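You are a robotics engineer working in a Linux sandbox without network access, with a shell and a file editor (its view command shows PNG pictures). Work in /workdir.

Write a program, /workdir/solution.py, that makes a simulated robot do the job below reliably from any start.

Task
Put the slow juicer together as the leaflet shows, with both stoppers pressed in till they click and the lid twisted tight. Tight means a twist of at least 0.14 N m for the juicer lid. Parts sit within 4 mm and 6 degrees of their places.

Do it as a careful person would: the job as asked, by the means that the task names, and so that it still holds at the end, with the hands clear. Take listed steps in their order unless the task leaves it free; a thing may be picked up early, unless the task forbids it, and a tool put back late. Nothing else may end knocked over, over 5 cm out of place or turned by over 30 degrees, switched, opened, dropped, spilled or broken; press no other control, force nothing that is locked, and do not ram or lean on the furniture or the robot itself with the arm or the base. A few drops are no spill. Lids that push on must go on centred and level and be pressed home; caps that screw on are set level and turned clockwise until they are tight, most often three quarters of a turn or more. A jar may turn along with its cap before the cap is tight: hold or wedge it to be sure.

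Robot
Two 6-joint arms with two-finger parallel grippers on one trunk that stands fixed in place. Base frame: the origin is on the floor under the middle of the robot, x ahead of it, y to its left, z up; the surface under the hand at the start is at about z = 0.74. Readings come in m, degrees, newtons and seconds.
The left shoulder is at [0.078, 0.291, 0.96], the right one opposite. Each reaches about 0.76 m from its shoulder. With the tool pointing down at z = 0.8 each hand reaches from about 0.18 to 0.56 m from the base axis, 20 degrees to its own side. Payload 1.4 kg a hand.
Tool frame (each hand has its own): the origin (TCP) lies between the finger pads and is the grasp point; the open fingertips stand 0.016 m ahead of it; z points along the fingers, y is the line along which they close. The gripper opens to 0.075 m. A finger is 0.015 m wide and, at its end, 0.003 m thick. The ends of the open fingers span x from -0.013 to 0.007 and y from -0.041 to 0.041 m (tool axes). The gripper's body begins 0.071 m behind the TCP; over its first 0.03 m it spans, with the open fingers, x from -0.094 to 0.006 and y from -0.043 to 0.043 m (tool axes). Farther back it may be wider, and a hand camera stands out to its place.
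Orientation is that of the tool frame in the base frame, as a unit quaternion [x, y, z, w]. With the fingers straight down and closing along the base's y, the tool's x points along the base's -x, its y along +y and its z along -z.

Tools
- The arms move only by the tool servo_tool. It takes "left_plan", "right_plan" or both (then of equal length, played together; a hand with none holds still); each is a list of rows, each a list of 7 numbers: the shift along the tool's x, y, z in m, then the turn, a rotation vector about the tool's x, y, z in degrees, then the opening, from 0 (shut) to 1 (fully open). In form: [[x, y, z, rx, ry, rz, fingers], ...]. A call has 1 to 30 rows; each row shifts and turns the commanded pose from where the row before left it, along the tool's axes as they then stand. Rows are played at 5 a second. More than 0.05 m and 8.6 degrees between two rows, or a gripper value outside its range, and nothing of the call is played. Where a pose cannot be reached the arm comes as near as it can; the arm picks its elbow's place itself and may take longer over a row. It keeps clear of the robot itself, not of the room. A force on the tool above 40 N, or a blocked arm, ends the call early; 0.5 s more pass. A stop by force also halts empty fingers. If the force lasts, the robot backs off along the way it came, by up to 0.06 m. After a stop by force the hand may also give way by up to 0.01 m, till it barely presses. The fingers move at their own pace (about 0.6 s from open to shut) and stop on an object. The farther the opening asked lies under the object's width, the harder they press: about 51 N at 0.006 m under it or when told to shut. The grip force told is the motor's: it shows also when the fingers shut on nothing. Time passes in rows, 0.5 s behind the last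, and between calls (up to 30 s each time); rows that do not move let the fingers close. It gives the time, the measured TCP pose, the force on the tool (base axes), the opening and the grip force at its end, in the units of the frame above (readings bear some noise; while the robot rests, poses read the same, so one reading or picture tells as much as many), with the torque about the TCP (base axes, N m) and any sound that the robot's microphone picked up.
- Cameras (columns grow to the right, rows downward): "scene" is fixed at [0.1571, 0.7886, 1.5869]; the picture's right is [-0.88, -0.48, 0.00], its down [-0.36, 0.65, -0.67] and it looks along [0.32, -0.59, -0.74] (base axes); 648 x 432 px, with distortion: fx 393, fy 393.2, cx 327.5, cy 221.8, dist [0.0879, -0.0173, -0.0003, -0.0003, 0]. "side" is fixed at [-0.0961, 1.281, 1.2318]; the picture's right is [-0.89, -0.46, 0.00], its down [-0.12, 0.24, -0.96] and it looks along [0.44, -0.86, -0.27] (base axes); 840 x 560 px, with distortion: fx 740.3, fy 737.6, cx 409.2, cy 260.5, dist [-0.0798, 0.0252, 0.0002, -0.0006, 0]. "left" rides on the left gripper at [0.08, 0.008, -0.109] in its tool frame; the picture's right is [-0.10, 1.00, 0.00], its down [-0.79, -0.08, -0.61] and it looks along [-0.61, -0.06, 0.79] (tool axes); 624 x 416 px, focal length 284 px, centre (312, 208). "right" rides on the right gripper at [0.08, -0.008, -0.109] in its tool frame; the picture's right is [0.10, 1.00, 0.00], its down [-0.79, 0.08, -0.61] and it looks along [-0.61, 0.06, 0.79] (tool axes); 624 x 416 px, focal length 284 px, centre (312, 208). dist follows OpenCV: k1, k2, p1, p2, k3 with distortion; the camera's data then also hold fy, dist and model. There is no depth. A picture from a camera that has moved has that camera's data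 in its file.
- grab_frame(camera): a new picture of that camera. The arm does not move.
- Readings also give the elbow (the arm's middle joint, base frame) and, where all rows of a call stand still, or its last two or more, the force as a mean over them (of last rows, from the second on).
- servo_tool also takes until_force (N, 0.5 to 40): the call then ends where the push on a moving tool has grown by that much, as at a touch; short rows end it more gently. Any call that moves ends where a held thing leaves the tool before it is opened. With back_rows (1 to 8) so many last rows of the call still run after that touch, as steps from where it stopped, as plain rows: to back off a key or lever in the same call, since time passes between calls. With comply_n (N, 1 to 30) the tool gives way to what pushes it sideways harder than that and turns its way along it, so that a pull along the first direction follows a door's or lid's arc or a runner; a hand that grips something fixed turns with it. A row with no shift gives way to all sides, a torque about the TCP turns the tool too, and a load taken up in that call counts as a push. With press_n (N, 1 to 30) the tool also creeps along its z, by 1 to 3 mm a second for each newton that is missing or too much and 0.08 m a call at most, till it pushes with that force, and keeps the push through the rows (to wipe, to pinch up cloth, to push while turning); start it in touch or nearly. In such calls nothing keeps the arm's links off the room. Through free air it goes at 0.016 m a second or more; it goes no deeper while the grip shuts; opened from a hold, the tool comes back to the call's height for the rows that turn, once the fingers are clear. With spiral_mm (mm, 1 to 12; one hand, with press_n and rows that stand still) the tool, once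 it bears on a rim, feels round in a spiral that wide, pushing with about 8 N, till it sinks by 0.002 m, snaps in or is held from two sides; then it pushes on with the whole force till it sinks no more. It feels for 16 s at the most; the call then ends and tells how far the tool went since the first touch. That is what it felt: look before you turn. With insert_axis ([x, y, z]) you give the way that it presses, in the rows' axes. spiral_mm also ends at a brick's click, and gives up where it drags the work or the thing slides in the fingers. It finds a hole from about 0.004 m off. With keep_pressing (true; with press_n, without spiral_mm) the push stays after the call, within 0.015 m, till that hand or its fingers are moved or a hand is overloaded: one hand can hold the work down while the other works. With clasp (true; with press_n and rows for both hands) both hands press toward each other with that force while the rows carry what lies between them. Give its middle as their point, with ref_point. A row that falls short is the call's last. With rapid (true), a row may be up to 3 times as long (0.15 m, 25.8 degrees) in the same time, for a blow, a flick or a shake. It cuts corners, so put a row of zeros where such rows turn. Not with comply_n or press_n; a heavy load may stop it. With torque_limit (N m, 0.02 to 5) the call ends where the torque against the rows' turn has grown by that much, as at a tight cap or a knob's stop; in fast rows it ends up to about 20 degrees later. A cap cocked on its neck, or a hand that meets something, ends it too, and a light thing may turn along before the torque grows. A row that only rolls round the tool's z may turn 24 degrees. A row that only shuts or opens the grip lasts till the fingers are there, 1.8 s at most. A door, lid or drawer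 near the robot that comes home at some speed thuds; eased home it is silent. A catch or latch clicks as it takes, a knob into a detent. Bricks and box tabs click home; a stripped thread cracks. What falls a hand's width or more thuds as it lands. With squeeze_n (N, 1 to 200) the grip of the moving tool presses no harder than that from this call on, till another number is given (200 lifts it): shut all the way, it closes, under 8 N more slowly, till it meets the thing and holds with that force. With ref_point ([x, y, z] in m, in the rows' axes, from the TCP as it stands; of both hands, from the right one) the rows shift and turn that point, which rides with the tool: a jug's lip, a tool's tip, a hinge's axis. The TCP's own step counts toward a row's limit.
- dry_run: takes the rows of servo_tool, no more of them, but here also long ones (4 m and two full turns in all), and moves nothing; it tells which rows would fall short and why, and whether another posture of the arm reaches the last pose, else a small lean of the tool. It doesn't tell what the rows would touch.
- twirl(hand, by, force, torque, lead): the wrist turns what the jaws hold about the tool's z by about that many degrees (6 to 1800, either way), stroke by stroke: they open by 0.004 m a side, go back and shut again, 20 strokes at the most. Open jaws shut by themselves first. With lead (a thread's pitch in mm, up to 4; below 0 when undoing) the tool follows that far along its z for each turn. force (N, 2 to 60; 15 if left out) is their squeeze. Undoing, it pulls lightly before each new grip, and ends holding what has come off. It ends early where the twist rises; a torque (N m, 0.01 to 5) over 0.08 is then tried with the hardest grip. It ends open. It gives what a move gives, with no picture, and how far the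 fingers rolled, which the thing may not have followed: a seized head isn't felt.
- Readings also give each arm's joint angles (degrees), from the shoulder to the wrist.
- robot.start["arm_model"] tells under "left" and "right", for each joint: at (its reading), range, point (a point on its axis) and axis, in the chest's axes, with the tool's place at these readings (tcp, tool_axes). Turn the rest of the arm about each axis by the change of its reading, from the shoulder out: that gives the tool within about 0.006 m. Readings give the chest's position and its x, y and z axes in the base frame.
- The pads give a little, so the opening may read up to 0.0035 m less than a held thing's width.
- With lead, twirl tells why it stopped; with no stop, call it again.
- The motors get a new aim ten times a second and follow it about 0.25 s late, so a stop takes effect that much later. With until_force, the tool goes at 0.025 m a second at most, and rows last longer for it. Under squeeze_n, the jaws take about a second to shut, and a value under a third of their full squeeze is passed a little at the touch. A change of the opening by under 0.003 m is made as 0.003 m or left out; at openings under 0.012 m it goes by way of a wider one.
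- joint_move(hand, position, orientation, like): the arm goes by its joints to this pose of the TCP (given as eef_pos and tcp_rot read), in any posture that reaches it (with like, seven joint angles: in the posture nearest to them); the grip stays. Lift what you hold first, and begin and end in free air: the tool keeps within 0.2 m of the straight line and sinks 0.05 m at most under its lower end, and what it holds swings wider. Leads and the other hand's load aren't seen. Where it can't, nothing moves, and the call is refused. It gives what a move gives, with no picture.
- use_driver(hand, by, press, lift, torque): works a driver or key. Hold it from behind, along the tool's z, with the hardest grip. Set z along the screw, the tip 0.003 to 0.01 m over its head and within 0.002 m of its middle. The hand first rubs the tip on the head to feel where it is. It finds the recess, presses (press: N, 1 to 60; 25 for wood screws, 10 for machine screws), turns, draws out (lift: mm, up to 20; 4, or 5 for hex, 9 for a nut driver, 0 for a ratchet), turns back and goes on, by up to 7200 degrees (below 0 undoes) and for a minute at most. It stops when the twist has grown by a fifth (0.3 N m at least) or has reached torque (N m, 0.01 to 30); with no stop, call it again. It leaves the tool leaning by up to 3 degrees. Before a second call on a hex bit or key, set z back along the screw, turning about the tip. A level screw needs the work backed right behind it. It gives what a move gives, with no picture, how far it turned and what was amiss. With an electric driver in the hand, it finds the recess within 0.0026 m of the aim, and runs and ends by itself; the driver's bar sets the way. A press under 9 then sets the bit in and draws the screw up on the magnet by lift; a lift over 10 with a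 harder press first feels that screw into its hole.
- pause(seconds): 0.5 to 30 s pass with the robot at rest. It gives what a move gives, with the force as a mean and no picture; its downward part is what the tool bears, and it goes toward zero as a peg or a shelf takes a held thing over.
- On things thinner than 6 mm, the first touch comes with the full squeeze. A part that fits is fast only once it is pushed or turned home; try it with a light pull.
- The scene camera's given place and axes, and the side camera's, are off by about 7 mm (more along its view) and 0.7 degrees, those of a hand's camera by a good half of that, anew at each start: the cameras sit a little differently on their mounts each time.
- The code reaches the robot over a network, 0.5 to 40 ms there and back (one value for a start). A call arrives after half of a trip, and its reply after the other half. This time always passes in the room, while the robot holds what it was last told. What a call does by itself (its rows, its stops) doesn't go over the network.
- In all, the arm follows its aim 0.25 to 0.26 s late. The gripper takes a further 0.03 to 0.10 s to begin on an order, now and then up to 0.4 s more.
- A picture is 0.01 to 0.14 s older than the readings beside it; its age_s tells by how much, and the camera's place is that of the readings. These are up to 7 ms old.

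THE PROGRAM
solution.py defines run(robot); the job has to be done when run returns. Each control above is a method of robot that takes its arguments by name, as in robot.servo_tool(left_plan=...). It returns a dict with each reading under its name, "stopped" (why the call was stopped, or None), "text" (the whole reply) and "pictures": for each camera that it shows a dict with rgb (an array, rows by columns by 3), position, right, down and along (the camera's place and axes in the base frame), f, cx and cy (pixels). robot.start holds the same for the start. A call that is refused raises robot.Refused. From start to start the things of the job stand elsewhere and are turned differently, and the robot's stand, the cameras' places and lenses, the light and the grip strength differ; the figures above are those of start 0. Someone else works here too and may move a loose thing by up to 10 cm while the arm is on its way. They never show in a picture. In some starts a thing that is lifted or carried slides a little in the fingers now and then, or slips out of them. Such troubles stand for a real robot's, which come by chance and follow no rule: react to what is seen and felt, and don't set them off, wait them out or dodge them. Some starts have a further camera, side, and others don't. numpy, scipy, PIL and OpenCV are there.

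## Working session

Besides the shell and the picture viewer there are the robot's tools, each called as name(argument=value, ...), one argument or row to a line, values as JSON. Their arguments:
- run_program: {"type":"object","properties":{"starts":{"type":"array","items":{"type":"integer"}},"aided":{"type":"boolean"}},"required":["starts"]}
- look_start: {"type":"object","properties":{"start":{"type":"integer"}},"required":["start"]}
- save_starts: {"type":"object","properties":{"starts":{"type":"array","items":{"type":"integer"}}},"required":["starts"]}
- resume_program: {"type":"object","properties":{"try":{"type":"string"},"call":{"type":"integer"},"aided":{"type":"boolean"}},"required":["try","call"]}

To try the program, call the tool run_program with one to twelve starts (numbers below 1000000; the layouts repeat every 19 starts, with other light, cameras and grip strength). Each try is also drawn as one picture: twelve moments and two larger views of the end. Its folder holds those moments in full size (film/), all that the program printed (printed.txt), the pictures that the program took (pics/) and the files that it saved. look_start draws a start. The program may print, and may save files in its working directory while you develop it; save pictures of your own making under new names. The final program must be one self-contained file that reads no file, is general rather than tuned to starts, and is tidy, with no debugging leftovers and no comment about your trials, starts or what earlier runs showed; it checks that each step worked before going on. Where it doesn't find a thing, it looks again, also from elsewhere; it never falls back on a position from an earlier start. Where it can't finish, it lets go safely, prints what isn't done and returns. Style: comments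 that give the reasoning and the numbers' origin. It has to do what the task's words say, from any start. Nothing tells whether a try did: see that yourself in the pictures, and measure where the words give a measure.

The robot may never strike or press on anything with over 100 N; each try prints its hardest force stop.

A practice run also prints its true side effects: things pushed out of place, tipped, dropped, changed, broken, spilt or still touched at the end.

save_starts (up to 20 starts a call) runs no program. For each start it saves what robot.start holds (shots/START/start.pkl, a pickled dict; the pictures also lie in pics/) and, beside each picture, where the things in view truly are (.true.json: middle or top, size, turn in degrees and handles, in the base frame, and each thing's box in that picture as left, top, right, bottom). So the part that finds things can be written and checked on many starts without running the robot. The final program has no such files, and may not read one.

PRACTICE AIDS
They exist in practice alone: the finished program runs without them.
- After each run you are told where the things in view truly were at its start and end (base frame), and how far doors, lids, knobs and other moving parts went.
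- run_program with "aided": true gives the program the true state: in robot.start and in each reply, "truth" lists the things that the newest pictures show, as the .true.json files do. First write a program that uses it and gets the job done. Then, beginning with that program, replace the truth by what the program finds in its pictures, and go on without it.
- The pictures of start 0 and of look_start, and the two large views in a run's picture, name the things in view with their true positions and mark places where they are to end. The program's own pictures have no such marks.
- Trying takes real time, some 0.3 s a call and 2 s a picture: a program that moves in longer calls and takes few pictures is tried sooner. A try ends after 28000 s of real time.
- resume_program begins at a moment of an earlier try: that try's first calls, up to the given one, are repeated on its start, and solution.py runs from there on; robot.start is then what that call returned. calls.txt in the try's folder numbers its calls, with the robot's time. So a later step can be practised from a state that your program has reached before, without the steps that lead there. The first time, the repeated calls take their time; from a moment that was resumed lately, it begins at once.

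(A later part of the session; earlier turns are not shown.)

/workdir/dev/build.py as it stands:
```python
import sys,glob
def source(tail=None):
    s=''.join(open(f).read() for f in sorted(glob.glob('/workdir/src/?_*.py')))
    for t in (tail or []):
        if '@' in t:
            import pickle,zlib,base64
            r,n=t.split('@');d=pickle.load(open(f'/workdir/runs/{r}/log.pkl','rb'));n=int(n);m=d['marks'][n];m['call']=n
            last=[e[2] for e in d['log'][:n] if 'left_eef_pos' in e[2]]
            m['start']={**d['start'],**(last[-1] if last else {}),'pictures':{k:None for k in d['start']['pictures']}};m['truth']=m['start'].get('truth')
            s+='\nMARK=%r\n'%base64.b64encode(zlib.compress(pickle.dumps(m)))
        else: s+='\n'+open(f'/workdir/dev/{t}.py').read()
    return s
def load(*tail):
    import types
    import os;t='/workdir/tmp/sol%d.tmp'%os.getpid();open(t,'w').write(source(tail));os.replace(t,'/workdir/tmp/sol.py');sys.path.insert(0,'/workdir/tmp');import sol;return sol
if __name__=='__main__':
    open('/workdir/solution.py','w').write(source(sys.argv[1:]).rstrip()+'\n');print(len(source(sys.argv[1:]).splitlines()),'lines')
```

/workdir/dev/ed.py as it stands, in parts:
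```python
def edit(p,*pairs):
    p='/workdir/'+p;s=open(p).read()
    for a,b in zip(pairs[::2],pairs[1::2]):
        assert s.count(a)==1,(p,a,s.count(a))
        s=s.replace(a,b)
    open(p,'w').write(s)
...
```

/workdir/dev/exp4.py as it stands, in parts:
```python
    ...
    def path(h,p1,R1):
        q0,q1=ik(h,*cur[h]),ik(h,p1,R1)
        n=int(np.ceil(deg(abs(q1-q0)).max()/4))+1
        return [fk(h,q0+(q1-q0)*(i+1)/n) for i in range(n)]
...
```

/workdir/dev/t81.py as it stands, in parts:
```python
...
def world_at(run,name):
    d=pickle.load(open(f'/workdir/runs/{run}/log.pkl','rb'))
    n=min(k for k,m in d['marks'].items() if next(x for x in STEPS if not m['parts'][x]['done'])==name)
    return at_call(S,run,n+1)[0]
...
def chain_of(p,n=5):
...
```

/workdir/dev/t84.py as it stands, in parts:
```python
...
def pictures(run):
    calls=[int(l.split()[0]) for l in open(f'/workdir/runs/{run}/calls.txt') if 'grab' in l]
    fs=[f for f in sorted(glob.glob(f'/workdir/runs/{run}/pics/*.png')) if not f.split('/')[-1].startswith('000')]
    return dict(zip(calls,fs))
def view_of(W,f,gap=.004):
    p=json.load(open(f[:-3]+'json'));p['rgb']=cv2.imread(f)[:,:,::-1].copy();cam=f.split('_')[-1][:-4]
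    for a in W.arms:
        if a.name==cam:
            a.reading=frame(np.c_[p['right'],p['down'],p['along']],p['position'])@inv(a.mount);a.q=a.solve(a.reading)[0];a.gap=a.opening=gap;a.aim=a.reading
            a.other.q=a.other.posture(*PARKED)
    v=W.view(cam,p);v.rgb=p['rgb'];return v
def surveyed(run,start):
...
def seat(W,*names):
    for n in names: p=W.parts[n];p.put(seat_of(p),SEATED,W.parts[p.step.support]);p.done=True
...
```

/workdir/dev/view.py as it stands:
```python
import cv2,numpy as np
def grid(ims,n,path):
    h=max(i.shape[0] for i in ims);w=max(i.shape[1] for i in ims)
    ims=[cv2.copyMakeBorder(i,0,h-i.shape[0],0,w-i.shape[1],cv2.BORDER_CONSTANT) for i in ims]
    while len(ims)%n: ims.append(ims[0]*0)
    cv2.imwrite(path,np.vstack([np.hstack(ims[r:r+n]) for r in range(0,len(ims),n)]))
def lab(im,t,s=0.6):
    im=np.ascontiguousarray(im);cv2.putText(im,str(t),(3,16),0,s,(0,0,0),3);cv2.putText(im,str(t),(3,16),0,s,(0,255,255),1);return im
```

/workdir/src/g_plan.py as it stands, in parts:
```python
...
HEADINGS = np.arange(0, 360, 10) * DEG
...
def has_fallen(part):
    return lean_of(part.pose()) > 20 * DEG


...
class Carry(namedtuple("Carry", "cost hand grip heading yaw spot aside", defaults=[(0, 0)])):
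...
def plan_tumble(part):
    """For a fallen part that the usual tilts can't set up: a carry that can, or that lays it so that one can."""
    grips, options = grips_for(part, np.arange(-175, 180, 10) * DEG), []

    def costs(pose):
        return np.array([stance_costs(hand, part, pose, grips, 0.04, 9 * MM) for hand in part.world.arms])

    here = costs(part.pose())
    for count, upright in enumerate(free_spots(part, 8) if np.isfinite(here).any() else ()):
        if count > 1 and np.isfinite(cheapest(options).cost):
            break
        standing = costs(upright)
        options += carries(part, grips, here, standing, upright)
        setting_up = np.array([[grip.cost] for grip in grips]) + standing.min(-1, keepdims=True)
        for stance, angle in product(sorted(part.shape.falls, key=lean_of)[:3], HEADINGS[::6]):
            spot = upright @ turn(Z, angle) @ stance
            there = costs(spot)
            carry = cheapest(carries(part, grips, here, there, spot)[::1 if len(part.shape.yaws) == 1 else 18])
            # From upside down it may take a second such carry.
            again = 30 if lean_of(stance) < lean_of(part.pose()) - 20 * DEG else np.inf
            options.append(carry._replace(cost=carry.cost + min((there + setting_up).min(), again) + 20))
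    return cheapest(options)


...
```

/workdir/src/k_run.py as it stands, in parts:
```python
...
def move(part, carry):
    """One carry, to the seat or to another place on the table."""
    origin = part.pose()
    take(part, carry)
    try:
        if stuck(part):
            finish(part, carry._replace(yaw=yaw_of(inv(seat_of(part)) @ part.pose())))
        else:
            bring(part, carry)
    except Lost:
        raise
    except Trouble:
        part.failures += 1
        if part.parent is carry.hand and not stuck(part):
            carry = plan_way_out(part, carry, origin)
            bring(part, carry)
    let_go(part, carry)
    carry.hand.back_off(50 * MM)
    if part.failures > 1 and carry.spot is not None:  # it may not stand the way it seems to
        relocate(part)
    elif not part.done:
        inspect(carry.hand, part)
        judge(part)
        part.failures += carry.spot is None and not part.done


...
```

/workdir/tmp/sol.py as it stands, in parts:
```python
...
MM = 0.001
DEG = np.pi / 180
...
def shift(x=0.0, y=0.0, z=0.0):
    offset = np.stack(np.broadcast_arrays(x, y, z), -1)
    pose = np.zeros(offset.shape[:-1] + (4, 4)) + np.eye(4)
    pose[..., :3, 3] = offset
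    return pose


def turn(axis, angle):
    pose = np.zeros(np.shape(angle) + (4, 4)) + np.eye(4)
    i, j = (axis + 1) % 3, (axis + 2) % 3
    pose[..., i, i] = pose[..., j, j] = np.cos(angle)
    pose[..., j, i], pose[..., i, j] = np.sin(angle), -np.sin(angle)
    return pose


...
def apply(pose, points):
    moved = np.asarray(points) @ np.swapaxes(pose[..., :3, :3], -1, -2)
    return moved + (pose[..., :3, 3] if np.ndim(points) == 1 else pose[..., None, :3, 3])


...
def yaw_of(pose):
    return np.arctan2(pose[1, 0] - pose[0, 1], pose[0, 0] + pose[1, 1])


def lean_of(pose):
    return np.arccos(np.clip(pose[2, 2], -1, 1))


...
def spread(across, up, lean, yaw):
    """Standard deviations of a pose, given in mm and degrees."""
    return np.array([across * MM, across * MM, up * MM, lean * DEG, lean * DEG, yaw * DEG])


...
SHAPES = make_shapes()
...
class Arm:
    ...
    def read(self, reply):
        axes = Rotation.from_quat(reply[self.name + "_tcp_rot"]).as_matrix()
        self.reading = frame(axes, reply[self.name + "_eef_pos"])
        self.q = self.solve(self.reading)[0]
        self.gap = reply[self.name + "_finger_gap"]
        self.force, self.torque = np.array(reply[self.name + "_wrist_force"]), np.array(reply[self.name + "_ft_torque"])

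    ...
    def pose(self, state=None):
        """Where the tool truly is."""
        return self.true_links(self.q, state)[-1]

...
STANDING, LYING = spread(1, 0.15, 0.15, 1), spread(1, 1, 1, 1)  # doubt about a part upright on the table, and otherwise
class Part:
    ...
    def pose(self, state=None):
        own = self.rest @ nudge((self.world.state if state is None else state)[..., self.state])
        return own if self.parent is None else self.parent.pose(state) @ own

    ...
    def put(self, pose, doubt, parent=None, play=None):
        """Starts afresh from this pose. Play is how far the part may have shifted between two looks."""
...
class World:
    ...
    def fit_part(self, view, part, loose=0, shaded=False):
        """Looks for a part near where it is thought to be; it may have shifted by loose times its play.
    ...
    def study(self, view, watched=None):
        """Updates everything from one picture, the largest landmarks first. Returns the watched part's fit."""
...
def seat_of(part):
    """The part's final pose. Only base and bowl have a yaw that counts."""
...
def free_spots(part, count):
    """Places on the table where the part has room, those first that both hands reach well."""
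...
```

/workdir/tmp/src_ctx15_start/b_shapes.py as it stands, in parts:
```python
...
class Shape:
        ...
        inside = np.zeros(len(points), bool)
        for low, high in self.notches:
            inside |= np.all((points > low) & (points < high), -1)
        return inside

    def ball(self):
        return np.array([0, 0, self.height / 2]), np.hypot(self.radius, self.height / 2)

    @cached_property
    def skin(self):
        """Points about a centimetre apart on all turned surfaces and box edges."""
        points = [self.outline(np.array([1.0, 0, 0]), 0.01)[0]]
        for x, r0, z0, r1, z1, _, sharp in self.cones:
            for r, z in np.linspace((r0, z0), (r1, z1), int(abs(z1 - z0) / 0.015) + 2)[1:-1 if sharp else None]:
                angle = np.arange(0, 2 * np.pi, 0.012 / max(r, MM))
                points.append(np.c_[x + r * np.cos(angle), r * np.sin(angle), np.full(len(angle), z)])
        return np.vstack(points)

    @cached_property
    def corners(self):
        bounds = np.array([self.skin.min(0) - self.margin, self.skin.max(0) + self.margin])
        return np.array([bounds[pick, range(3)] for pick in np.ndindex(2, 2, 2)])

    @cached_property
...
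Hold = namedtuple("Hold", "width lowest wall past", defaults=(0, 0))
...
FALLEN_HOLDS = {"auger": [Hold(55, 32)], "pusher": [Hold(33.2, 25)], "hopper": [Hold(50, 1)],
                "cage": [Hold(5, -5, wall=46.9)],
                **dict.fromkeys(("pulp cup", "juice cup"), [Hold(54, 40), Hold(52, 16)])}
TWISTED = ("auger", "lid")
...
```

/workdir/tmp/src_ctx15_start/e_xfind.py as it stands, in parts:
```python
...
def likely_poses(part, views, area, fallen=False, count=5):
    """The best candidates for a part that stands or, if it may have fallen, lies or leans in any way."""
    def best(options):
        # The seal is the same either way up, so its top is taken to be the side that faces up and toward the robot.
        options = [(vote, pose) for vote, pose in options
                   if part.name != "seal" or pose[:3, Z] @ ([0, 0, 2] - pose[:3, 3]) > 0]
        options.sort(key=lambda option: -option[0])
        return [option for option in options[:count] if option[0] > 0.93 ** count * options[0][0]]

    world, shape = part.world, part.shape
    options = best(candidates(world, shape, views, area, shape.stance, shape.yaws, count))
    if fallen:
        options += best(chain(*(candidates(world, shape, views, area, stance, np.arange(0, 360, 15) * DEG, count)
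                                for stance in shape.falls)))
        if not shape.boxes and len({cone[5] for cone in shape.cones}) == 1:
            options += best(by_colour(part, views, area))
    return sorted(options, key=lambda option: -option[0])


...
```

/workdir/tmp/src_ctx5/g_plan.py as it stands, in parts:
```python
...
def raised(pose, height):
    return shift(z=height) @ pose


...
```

View /workdir/tmp/a.png

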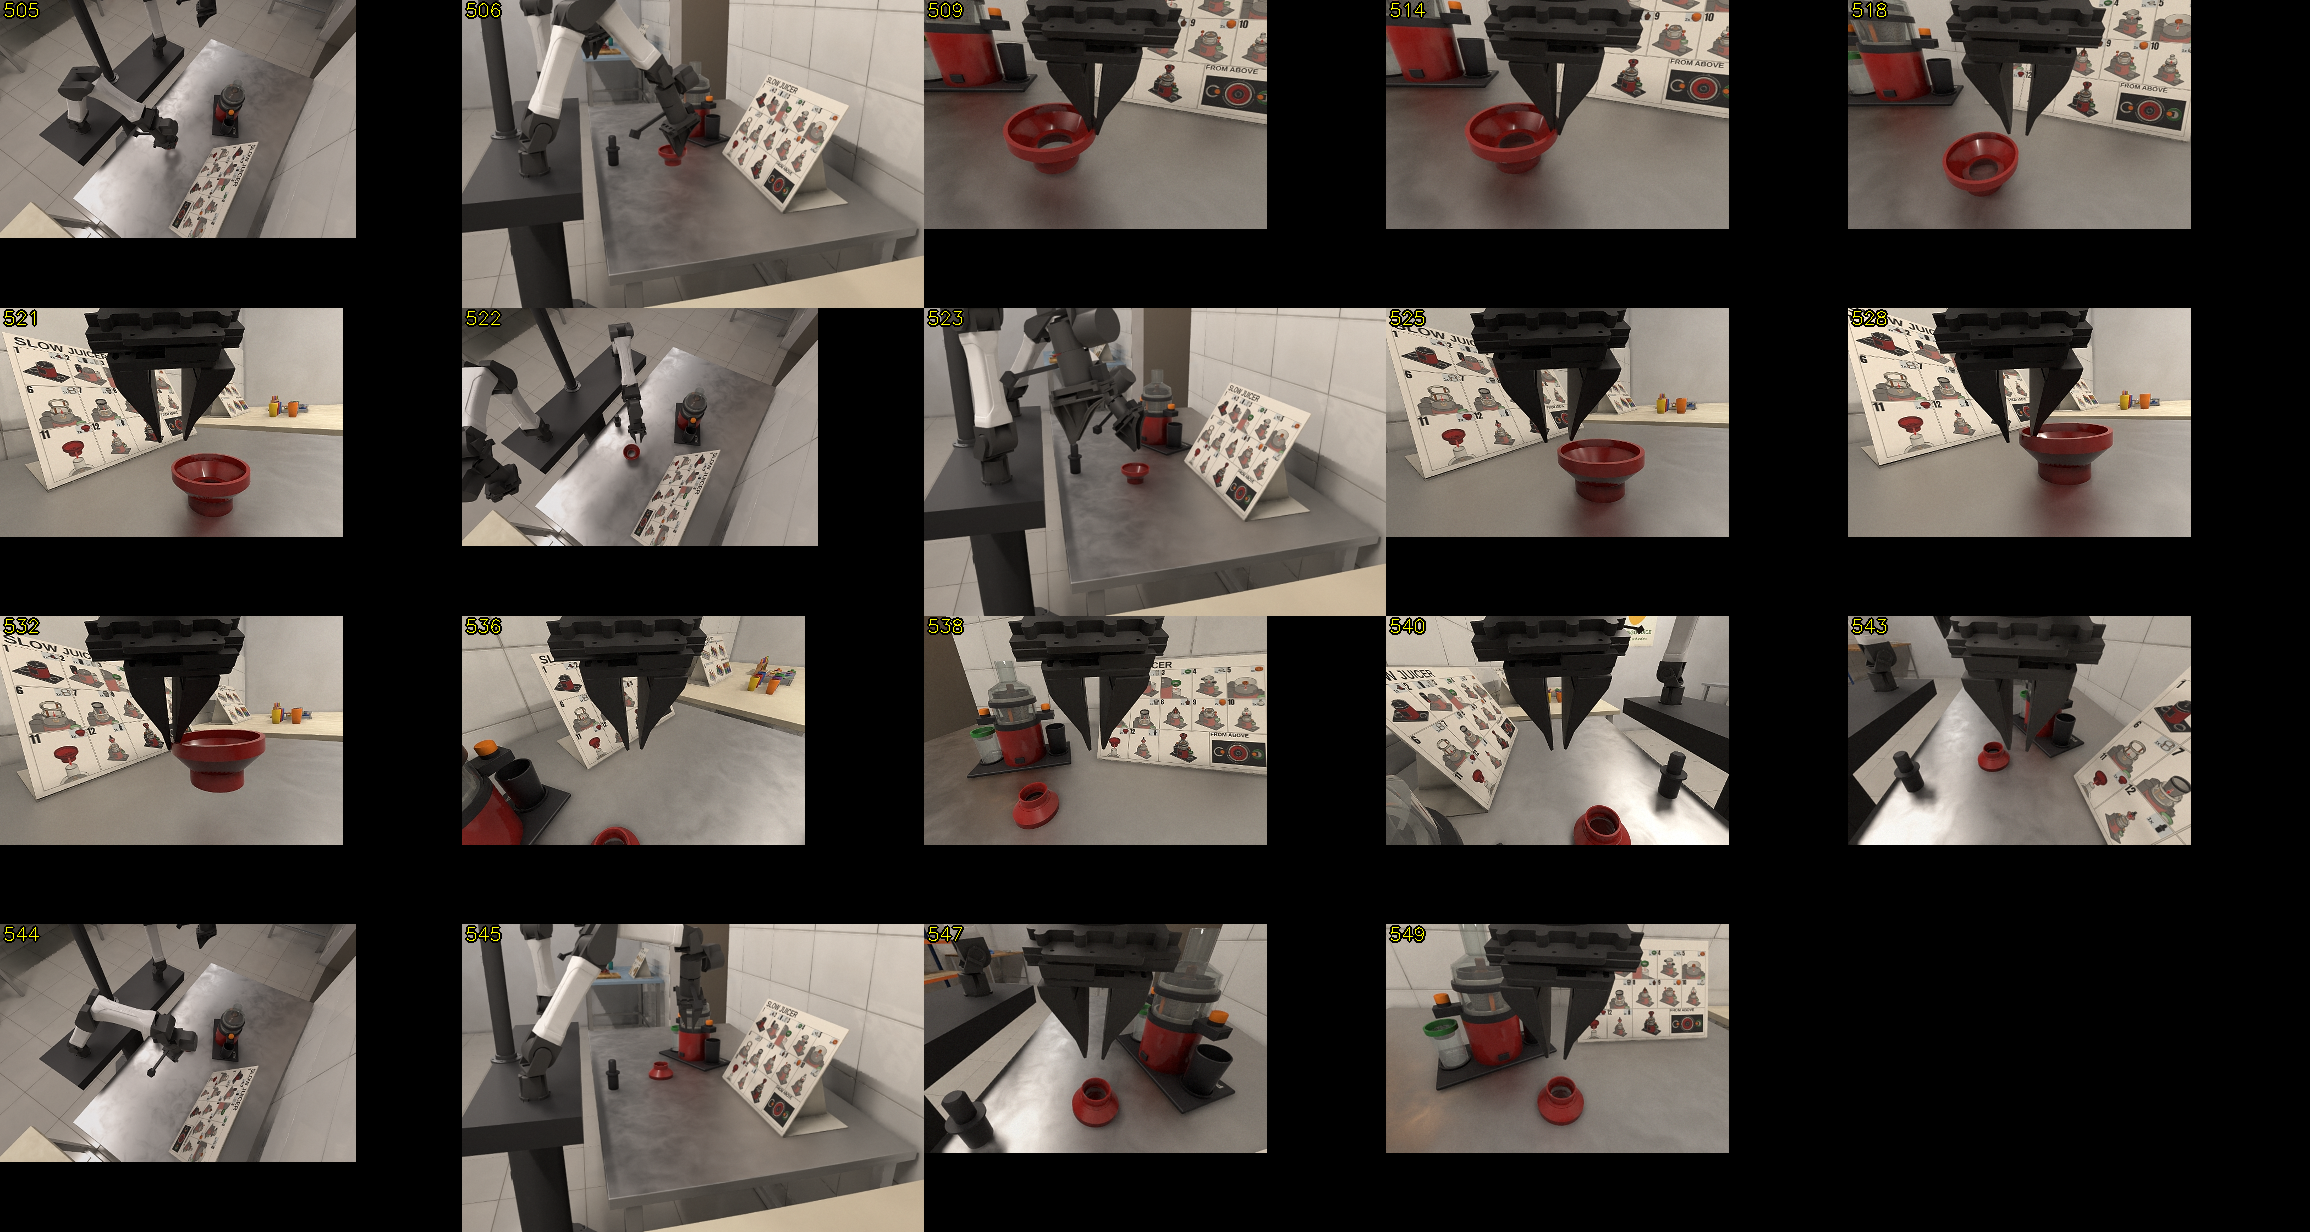

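```bash
cd /workdir; cp -r src tmp/src_ctx16_start; ls tmp/cases | tr '\n' ' '; cat dev/t48.py; grep -h "sought" runs/0[3-7]*/trace.txt | awk '{n=$3; if($4=="cup"||$4=="stopper") n=$4; print n,$NF}' | sort | uniq -c | awk '{printf "%s %s x%s; ",$2,$3,$1}'
```

```text
034_start11_0087_juicecup.pkl 034_start11_0377_juicestopper.pkl 034_start14_0207_cage.pkl 034_start14_0274_screen.pkl 034_start14_0376_pulpstopper.pkl 034_start14_0796_hopper.pkl 034_start14_0858_pusher.pkl 034_start4_0052_pulpcup.pkl 034_start4_0230_seal.pkl 034_start4_0297_cage.pkl 034_start4_0368_screen.pkl 034_start4_0471_auger.pkl 034_start4_0893_hopper.pkl 034_start4_0955_pusher.pkl 034_start7_0082_juicecup.pkl 034_start7_0380_cage.pkl 034_start7_0492_screen.pkl 034_start7_0725_hopper.pkl 034_start7_0788_pusher.pkl 036_start17_0053_pulpcup.pkl 036_start17_0355_auger.pkl 036_start17_0446_pulpstopper.pkl 036_start18_0053_pulpcup.pkl 036_start18_0111_juicecup.pkl 036_start18_0613_screen.pkl 036_start18_0677_auger.pkl 036_start18_0949_pusher.pkl 036_start2_0053_pulpcup.pkl 036_start2_0108_juicecup.pkl 036_start2_0172_sieve.pkl 036_start2_0464_auger.pkl 036_start2_0617_pulpstopper.pkl 036_start2_0719_juicestopper.pkl 036_start2_0907_hopper.pkl 036_start4_0053_pulpcup.pkl 036_start4_0144_juicecup.pkl 036_start4_0203_sieve.pkl 036_start4_0399_auger.pkl 036_start4_0488_pulpstopper.pkl 036_start4_0701_juicestopper.pkl 036_start4_0863_pusher.pkl 041_start134_0142_pulpcup.pkl 041_start134_0347_seal.pkl 041_start136_0196_sieve.pkl 041_start145_0052_pulpcup.pkl 042_start134_0347_seal.pkl 044_start0_0052_pulpcup.pkl 044_start0_0230_seal.pkl 044_start0_3799_juicestopper.pkl 044_start0_3886_lid.pkl 044_start0_3981_hopper.pkl 044_start12_0081_juicecup.pkl 044_start12_0170_sieve.pkl 044_start12_0258_bowl.pkl 044_start5_0052_pulpcup.pkl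 044_start5_0190_sieve.pkl 044_start5_0278_bowl.pkl 044_start5_0374_seal.pkl 044_start5_0475_cage.pkl 044_start5_0837_lid.pkl 044_start8_0093_juicecup.pkl 057_start173_0400_cage.pkl 057_start174_0441_juicestopper.pkl 058_start173_0400_cage.pkl # the search after a drop, on saved cases.  usage: t48.py pattern [nviews] [-v]
import sys,time,glob;from build import load;from replay import *
S=load('aid','rec');np.set_printoptions(precision=2,suppress=True,linewidth=170)
def case(f,count=8):
    d=pickle.load(open(f,'rb'));m=d['mark']
    W=S.World(Fake(d['start']));W.table=m['table'];W.state=m['state'];W.covariance=m['cov'];by={**W.parts,**{a.name:a for a in W.arms},None:None}
    for k,x in m['parts'].items(): vars(W.parts[k]).update(x,parent=by[x['parent']])
    for a in W.arms: x=m['arms'][a.name];vars(a).update(x,load=None);a.read(d['before'])
    part=W.parts[d['name']]
    if f.split('/')[-1]>'04':
        h=max(W.arms,key=lambda h:h.length(h.q,h.posture(*S.PARKED)));part.put(S.shift(*h.pose()[:3,3]),S.IN_HAND)
    part.known=False;views=[];T=None;last=part.pose()
    for n,k,r in d['log']:
        if len(views)>=count: break
        if 'left_eef_pos' in r:
            for h in W.arms: h.read(r)
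        ts=[t for t in r.get('truth') or [] if S.NAMES.get(t['name'])==part.name or 'stopper' in t['name'] and 'stopper' in part.name]
        others=[S.apply(p.pose(),p.shape.ball()[0]) for p in W.known_parts() if 'stopper' in p.name]
        ts=[t for t in ts if 'stopper' not in t['name'] or all(np.linalg.norm(o-t['centre'])>.012 for o in others)]
        if ts: T=ts[0]
        for c,p in r['pictures'].items():
            p=dict(p,rgb=cv2.imdecode(p['rgb'],1));v=W.view(c,p);v.rgb=p['rgb'];W.study(v);views.append(v)
    b=next(t for t in d['start']['truth'] if t['name']=='juicer base')
    return W,part,views,T,last
def err(part,pose,T): return T and '%s lean %.0f/%s'%(np.round((S.apply(pose,part.shape.ball()[0])-T['centre'])*1000).astype(int),S.lean_of(pose)/S.DEG,T['tilt'])
if __name__=='__main__':
  for f in sorted(glob.glob('/workdir/tmp/cases/*%s*'%sys.argv[1])):
    W,part,views,T,last=case(f,int(sys.argv[2]) if len(sys.argv)>2 else 8);t0=time.time()
    opts=S.likely_poses(part,views,S.around(part),True);t1=time.time()
    if '-v' in sys.argv:
        for o in opts:
            st=(W.state.copy(),W.covariance.copy());ok=S.find(part,views,[o],.1)
            fits=[W.fit_part(v,part) for v in views]
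            print('    %.2f'%o[0],err(part,o[1],T),'->',err(part,part.pose(),T),'Q%.2f'%getattr(part,'quality',0),' '.join('%.2f/%d'%(f.quality,f.support) for f in fits));W.state,W.covariance=st;part.known=False
    ok=S.find(part,views,opts,.2)
    print(f[19:-4],ok,err(part,part.pose(),T),'Q%.2f'%getattr(part,'quality',0),len(opts),'opts %.0f+%.0f s'%(t1-t0,time.time()-t1),flush=True)
auger lean116 x1; auger lean79 x1; bowl lean0 x5; bowl lean89 x1; cage lean0 x14; cage lean173 x1; cage lean5 x3; cage lean90 x1; cup lean0 x11; cup lean1 x1; cup lean21 x1; cup lean3 x1; cup lean67 x1; cup lean71 x1; cup lean72 x1; cup lean75 x1; cup lean76 x1; cup lean87 x5; cup lean88 x6; cup lean89 x2; hopper lean0 x6; hopper lean63 x1; lid lean0 x5; pusher lean0 x1; pusher lean141 x1; pusher lean83 x1; pusher lean84 x2; pusher lean85 x2; screen lean0 x11; screen lean6 x1; screen lean78 x3; seal lean0 x5; seal lean2 x3; seal lean29 x1; sieve lean0 x7; sieve lean29 x1; sieve lean54 x1; stopper lean0 x17; stopper lean162 x1; stopper lean59 x1; stopper lean6 x1; stopper lean90 x1; stopper lean91 x1; stopper lean94 x1; stopper lean97 x1; stopper lean98 x1; 
```

```bash
cd /workdir && cat > dev/t85.py <<'E'
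# planner coverage of fallen poses
from t81 import *
run=sys.argv[1]
for name in sys.argv[2].split(','):
    shape=SHAPES['stopper' if 'stopper' in name else name];seen=set()
    for f in shape.falls:
        if round(lean_of(f)/DEG) in seen: continue
        seen.add(round(lean_of(f)/DEG))
        if len(sys.argv)>3 and round(lean_of(f)/DEG) not in eval(sys.argv[3]): continue
        for yaw in ((0,) if lean_of(f)>3 else (0,90,180,270)):
            W=world_at(run,name);p=W.parts[name];sp=free_spots(p,1)[0]
            p.put(shift(*sp[:3,3])@turn(Z,yaw*DEG)@f,LYING);print(name,yaw,(sp[:2,3]*100).round(),chain_of(p),flush=True)
E
cd dev && export OMP_NUM_THREADS=1 OPENBLAS_NUM_THREADS=1; (timeout 500 python3 t85.py 067_start206 "pulp cup,sieve,bowl,cage,screen" "[180]" > ../tmp/o1.txt 2>&1 & timeout 500 python3 t85.py 067_start206 "auger,pulp stopper,lid,pusher" "[180]" > ../tmp/o2.txt 2>&1; wait); cat ../tmp/o1.txt ../tmp/o2.txt
```

```text
pulp cup 0 [38. -8.] lean 180 r w52 t55/36 (101s)~88[42 10] l w56 t38/7 (53s)>[42 -4] r w56 t65/2 (5s)
sieve 0 [38. -8.] lean 180 l w58 t35/35 (27s)~90[41 15] r w58 t40/7 (10s)>[42 20] l w58 t30/1 (1s)
bowl 0 [40. 18.] lean 180 NW
cage 0 [42. 16.] lean 180 r w5 t45/46 (31s)~90[39 18] r w4 t45/7 (13s)>[38 22] l w4 t35/2 (1s)
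screen 0 [42. 16.] lean 180 NW
auger 0 [36.  4.] lean 180 l w55 t55/30 (28s)~80[33  6] r w18 t26/7 (13s)>[46 10] l w18 t50/3 (1s)
pulp stopper 0 [36.  2.] lean 180 l w23 t35/60 (23s)~122[35  3] r w23 t37/27 (11s)
lid 0 [38.  6.] lean 180 NW
pusher 0 [32.  0.] lean 180 r w33 t65/29 (24s)~84[29 -3] l w24 t44/5 (11s)>[32 -8] l w24 t55/2 (1s)
```

```bash
cd /workdir && python3 - <<'E'
import sys;sys.path.insert(0,'dev')
from ed import edit
edit('src/b_shapes.py','''    @cached_property
    def falls(self):''','''    @cached_property
    def level(self):
        """Its pose on the table with its axis level. From there it tips onto one of its sides."""
        skin = apply(turn(X, -np.pi / 2), self.skin)
        return shift(0, -skin[:, Y].mean(), -skin[:, Z].min()) @ turn(X, -np.pi / 2)

    @cached_property
    def falls(self):''',
'''                "cage": [Hold(5, -5, wall=46.9)],
''','''                "screen": [Hold(60, 1)], "cage": [Hold(5, -5, wall=46.9)], "lid": [Hold(3.9, -5, wall=56)],
''')
edit('src/g_plan.py','''    here = costs(part.pose())
    for count''','''    here, stances = costs(part.pose()), [pose for pose in part.shape.falls if lean_of(pose) < 160 * DEG]
    stances = sorted(stances, key=lean_of)[:2] + [part.shape.level]
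    for count''','product(sorted(part.shape.falls, key=lean_of)[:3], HEADINGS[::6])','product(stances, HEADINGS[::6])')
edit('src/e_xfind.py','''    if fallen:
        options += best(chain''','''    if fallen:
        options += [(vote, raised(pose, 5 * MM)) for vote, pose in options[:3]]  # with one side on the 10 mm tray
        options += best(chain''')
edit('src/k_run.py','''    if part.failures > 1 and carry.spot is not None:  # it may not stand the way it seems to''',
'''    if carry.spot is not None and (part.failures > 1 or has_fallen(part)):  # it may not lie the way it seems to''')
E
cat > dev/t86.py <<'E'
import glob,pickle,re,sys
T=lambda r,n:next((t for t in r.get('truth') or [] if t['name']==n),None)
for f in sorted(glob.glob('runs/%s/log.pkl'%sys.argv[1])):
    tr=open(f.replace('log.pkl','trace.txt')).read()
    ms=[re.findall(r'moved (\d+) %s True'%n,tr) for n in('cage','screen','auger','juice stopper','lid','pusher')]
    if not all(ms): continue
    d=pickle.load(open(f,'rb'));out=[]
    for m in ms:
        r=next(e[2] for e in d['log'][int(m[-1])-1::-1] if T(e[2],'wiper cage') and T(e[2],'juicer bowl') and T(e[2],'juicer base'))
        out.append('%+d/%+d'%((T(r,'wiper cage')['yaw']-T(r,'juicer base')['yaw']+90)%180-90,(T(r,'juicer bowl')['yaw']-T(r,'juicer base')['yaw']+90)%180-90))
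    print(f[5:17],' '.join(out))
E
cd dev; export OMP_NUM_THREADS=1 OPENBLAS_NUM_THREADS=1; (timeout 550 python3 t85.py 067_start206 "hopper,screen,lid" "[180]" > ../tmp/o1.txt 2>&1 & (timeout 300 python3 t84.py > ../tmp/o2.txt 2>&1; cd ..; python3 dev/t86.py "0[67][0-9]_*" > tmp/o3.txt); wait); cat ../tmp/o[123].txt
```

```text
hopper 0 [38. -6.] lean 180 r w50 t45/36 (28s)~90[36 -7] l w4 t45/7 (17s)>[38 -6] l w4 t45/2 (1s)
screen 0 [42. 16.] lean 180 l w60 t65/31 (27s)~78[39 18] r w4 t45/6 (15s)>[40 22] l w4 t35/2 (1s)
lid 0 [38.  6.] lean 180 l w4 t5/41 (19s)~114[40 -5] r w42 t39/9 (8s)>[44  6] l w42 t55/3 (1s)
0.49 [592.4 198.8 740. ] 0 150
0.49 [592.4 198.8 745. ] 0 150
0.38 [690.5 220.2 794. ] 90 -140
0.37 [651.2 232.4 740. ] 0 100
0.37 [651.2 232.4 745. ] 0 100
0.37 [567.2 215.6 798. ] 180 0
0.32 [717.3 164.3 794. ] 90 -175
0.31 [604.7 220.2 794. ] 90 -40
True [584.2 207.7 775.7] 7.804469932287438 -29.95206442872657
base [538.  23. 740.] -78; leaflet [ 761. -161.  739.] -94; pulp cup [518. 119. 752.] -78; juice cup [559. -73. 752.] -78; sieve [559. -73. 823.] -78; bowl [584. 204. 747.] -30; seal [ 682. -129.  740.] -0; cage [481. 237. 740.] 115; screen [404. 396. 740.] -0; auger [ 353. -282.  740.] -0; pulp stopper [ 335. -119.  740.] -0; juice stopper [358.  22. 740.] -0; lid [ 526. -257.  740.] -0; hopper [ 629. -430.  740.] -0; pusher [ 386. -415.  740.] -0; 
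2.558836785842656 None
lean 8 l w3 t30/3 (2s)
1
062_start195 -1/-1 -1/-1 -1/-1 -1/+0 -2/-1 -2/-1
062_start196 -1/+0 -1/+0 -1/+0 +0/+0 -2/-1 -1/+0
062_start197 +0/+0 +0/+0 +0/+0 +0/+1 -2/-1 -2/-1
062_start198 +0/+0 +1/+0 +1/+0 +1/+0 -1/-1 -1/-1
062_start200 +0/-1 +0/-1 +0/-1 -1/+0 -3/-2 -3/-2
063_start199 +0/+0 +0/+0 +0/+0 +0/+0 -2/-1 -1/-1
067_start201 +0/+0 +0/+0 +0/+0 +1/+1 -2/-1 -1/-1
067_start202 +0/+0 +0/+0 +0/+0 +0/+1 -2/-1 -2/-1
067_start204 +0/+0 +0/+0 +0/+0 +0/+0 -1/-1 -1/-1
067_start206 -1/-1 -1/-1 -1/-1 -1/-1 -1/-1 -1/-1
068_start203 +0/+0 +0/+0 +0/+0 +0/+0 -2/-1 -2/-1
068_start205 +0/+0 +0/+0 +0/+0 +0/+0 -1/-1 -1/-1
068_start207 -1/+0 -1/+0 -1/+0 -2/+0 -3/-1 -3/-1
068_start208 +0/+0 +0/+0 +0/+0 +0/+0 -1/-1 -1/-1
068_start209 -1/-1 -1/-1 -1/-1 +0/+0 -4/-2 -4/-2
068_start210 +0/-1 +0/-1 +0/-1 +0/+0 -1/-1 -1/-1
069_start210 +0/-1 +0/-1 +0/-1 +1/+0 -1/-1 -1/-1
069_start211 -1/-1 -1/-1 -1/-1 -1/-2 +0/-1 +0/-1
069_start212 +0/+0 +0/+0 +0/+0 +0/+0 +0/+0 +0/+0
069_start213 +1/+1 +1/+1 +1/+1 +1/+1 -1/-1 -1/-1
069_start214 +0/+0 +0/+0 +0/+0 +0/+0 -2/-2 -2/-2
069_start215 +0/+1 +0/+1 +0/+1 +0/+1 -2/-1 -2/-1
071_start216 -4/+0 -4/+0 -4/+0 -3/+0 -5/-1 -4/-1
071_start217 +0/+0 +0/+0 +0/+0 +2/+1 +0/-1 +0/-1
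071_start218 +0/+1 +0/+1 +0/+1 +1/+1 -1/-1 -1/-1
071_start219 +0/+0 +0/+0 +0/+0 +1/+0 -2/-2 -2/-2
071_start224 +0/-1 +0/-1 +0/-1 +0/+0 -1/-1 -1/-1
071_start231 +0/+0 +0/+0 +0/+0 +0/+1 +1/-1 +1/+0
```

View /workdir/tmp/a.png

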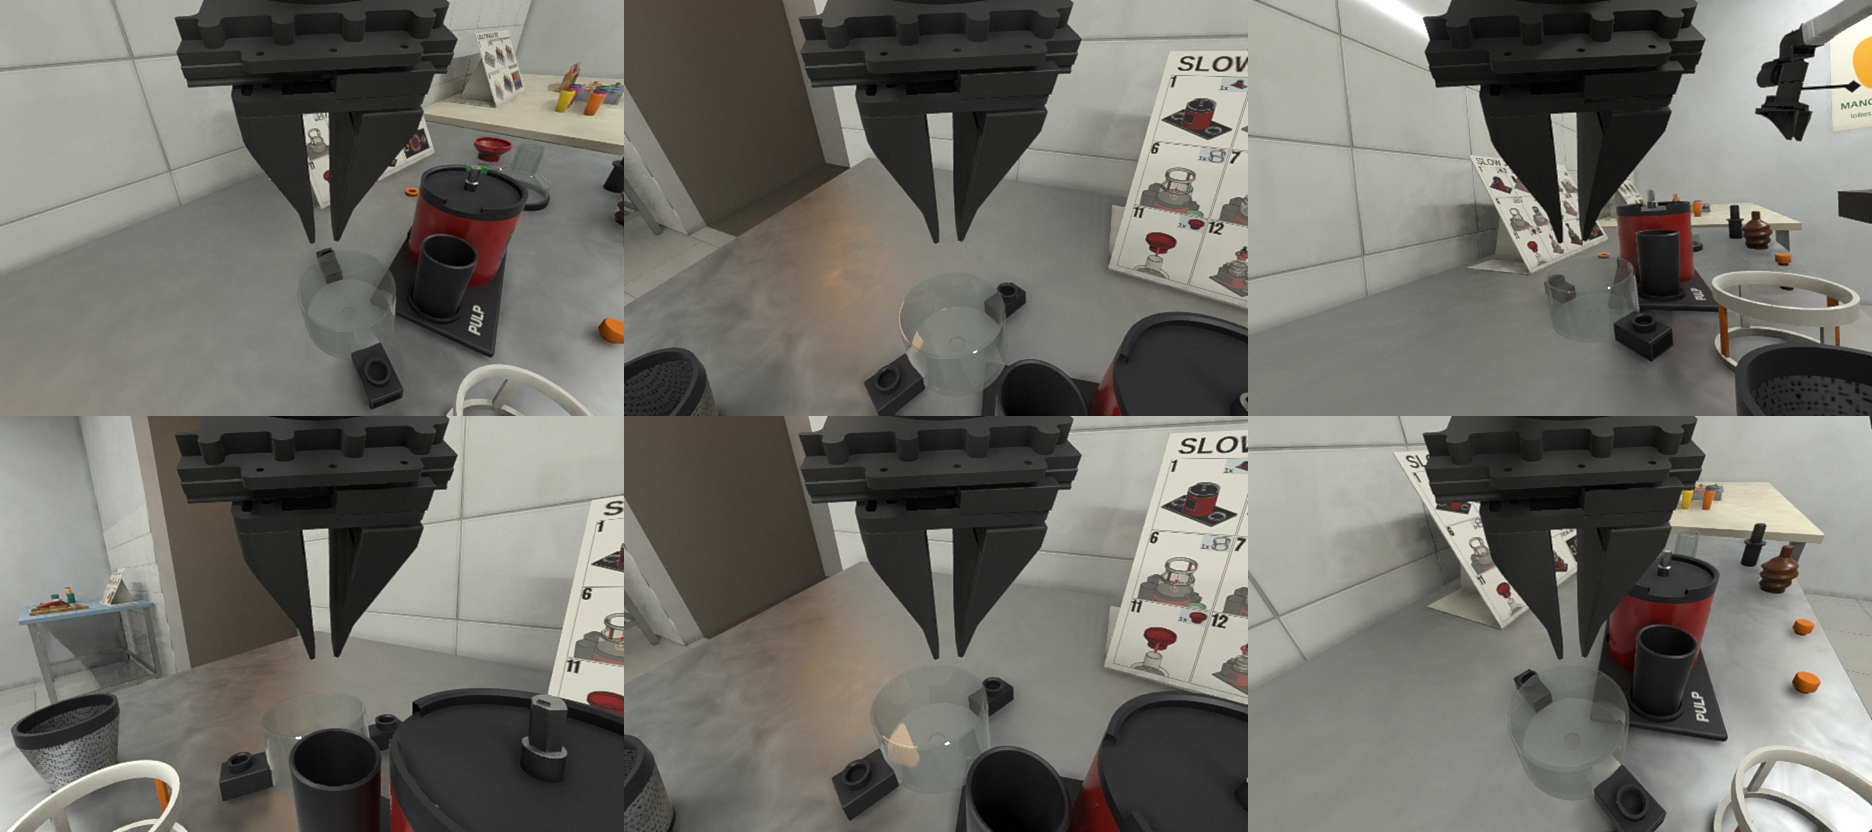

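save_starts(
  starts=[245],
)

```text
shots/245: start.pkl, pics/000_scene.true.json, pics/000_right.true.json, pics/000_left.true.json, pics/000_side.true.json
```

```bash
cd /workdir && cat > dev/t87.py <<'E'
from t84 import *
from view import grid,lab
P=pictures(sys.argv[1]);ims=[]
for c,f in P.items():
    if int(sys.argv[2])<=c<=int(sys.argv[3]) and ('left' in f or 'right' in f):
        ims.append(lab(cv2.resize(cv2.imread(f)[::-1,::-1][130:,112:512],None,fx=.5,fy=.5,interpolation=cv2.INTER_AREA),str(c)))
grid(ims[::int(sys.argv[4])],9,'/workdir/tmp/a.png')
E
cd dev; python3 t87.py 072_start245 230 520 1
```

```text
(no output)
```

View /workdir/tmp/a.png

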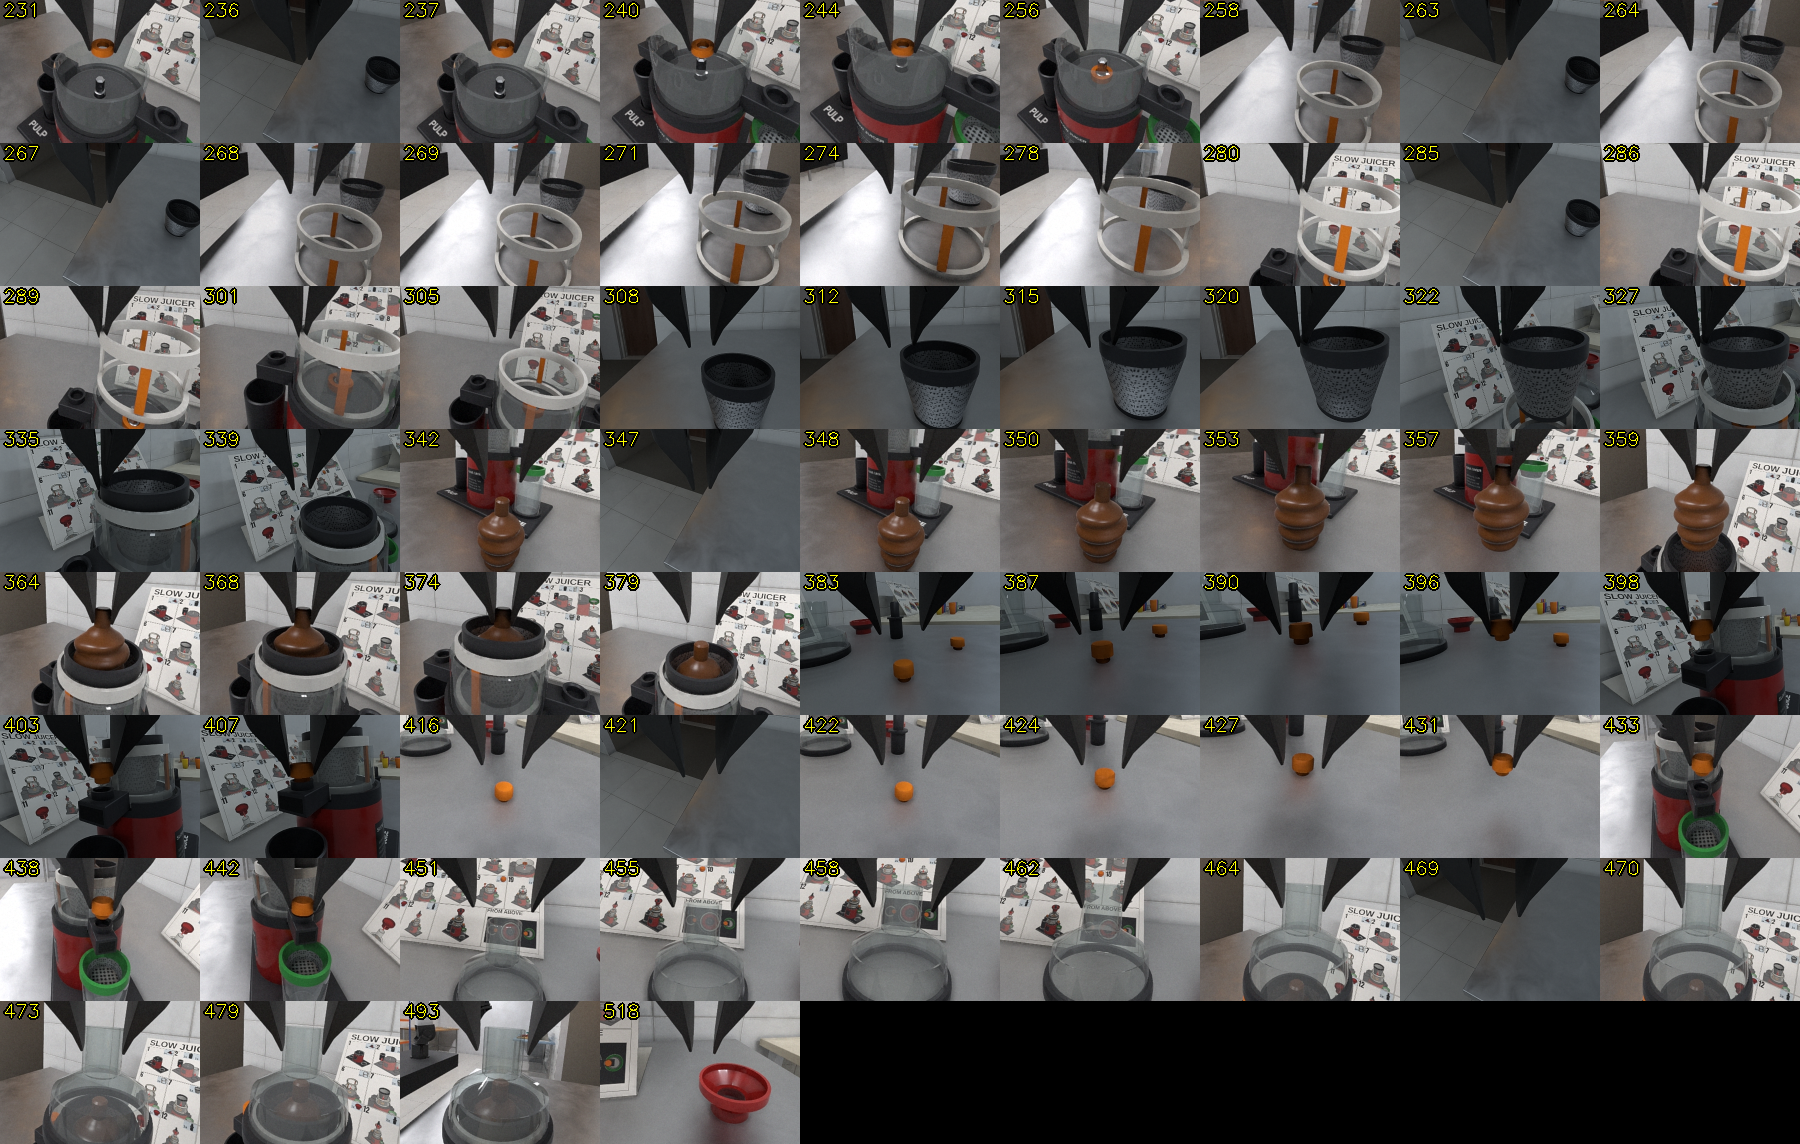

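```bash
cd /workdir && cat > dev/t88.py <<'E'
from t84 import *
from view import grid,lab
W,P=surveyed('072_start245',245);seat(W,'pulp cup','juice cup','sieve','bowl','seal','cage');ims=[];p=W.parts['cage']
print([c for c,f in P.items() if c>515 and ('left' in f or 'right' in f)])
for c,new in [(301,()),(305,()),(339,('screen',)),(379,('auger',)),(398,()),(403,()),(407,()),(433,('pulp stopper',)),(438,())]+[(c,('juice stopper','lid')) for c,f in P.items() if c>515 and ('left' in f or 'right' in f)]:
    seat(W,*[n for n in new if not W.parts[n].done]);v=view_of(W,P[c],.015);W.study(v,p);out=[]
    for y in (0,-6):
        st=W.state.copy(),W.covariance.copy(),p.rest
        p.put(seat_of(p)@turn(Z,y*DEG),spread(1,1,1,4),W.parts['bowl']);f=W.fit_part(v,p);out.append('%.1f q%.2f n%d'%(yaw_of(inv(W.base.pose())@p.pose())/DEG,f.quality,f.support))
        W.state,W.covariance,p.rest=st
    if f.support>20: print(c,out)
E
cd dev; python3 t88.py; grep -n -A12 "== .* cage" ../runs/071_start216/trace.txt | cut -c1-170 | head -40
```

```text
base True; hopper True; screen True; pulp cup True; pusher True; auger True; sieve True; lid True; pulp stopper True; juice stopper True; seal True; cage True; bowl True; leaflet True; juice cup True; [518, 523, 524, 526, 529, 533, 535, 540, 547, 551, 553, 557, 560, 564, 566, 571, 582, 586]
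301 ['0.3 q0.50 n484', '0.2 q0.50 n484']
305 ['-5.6 q0.65 n384', '-5.7 q0.65 n384']
339 ['-5.2 q0.50 n150', '-5.5 q0.50 n151']
379 ['2.3 q0.48 n167', '-5.8 q0.51 n152']
398 ['2.8 q0.37 n216', '-5.5 q0.46 n205']
403 ['2.6 q0.38 n208', '-5.7 q0.49 n182']
407 ['3.1 q0.35 n163', '-5.7 q0.47 n141']
433 ['0.1 q0.33 n222', '-6.4 q0.36 n211']
438 ['-0.0 q0.31 n200', '-6.6 q0.35 n177']
547 ['-0.1 q0.44 n30', '-6.1 q0.42 n29']
57:== 196 cage left tilt35 cost2.6 
58-    look 198 q0.69 n477 j-1 L1  at[365. 334.   0.] err[ 0  2 -1] foot0 tilt0 yaw est-8 true-8 gap22.2
59-    look 203 q0.67 n516 j-1 L1  at[365. 334.   0.] err[ 0  2 -1] foot0 tilt0 yaw est-8 true-8 gap22.2
60-    look 206 q0.59 n576 j-1 L1  at[365. 334.   0.] err[ 0  2 -1] foot0 tilt0 yaw est-8 true-8 gap22.2
61-    held 210 q0.65 n549 j-1 L1  at[363. 334.  38.] err[ 0  2 -1] foot38 tilt0 yaw est-9 true-9 gap2.9
62-    held 212 q0.63 n382 j-1 L1  off[-0.2 -0.6 69.9] lean1 err[ 0  0 -2] foot199 tilt1 yaw est-1 true0 gap2.9
63-    held 217 q0.64 n390 j-1 L1  off[-1.   0.2 61.8] lean0 err[ 1  0 -1] foot190 tilt0 yaw est-1 true0 gap2.9
64-    held 229 q0.48 n422 j-1 L1  off[ 0.8 -0.8 -0.3] lean0 err[ 0  0 -1] foot129 tilt0 yaw est-0 true0 gap2.9
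65-  descend 229 True aside [0. 0.] F [ 3. -1.  4.]
66-    seen 233 q0.67 n393 j-1 L1  off[-0.4 -1.3 -0.4] lean0 err[ 0  0 -1] foot129 tilt0 yaw est-4 true-4
67-  moved 233 cage True
68-== 233 screen left tilt40 cost1.6 
69-    look 235 q0.81 n199 j-1 L1  at[375. 509.  -0.] err[ 1  2 -2] foot0 tilt0 gap21.8
```

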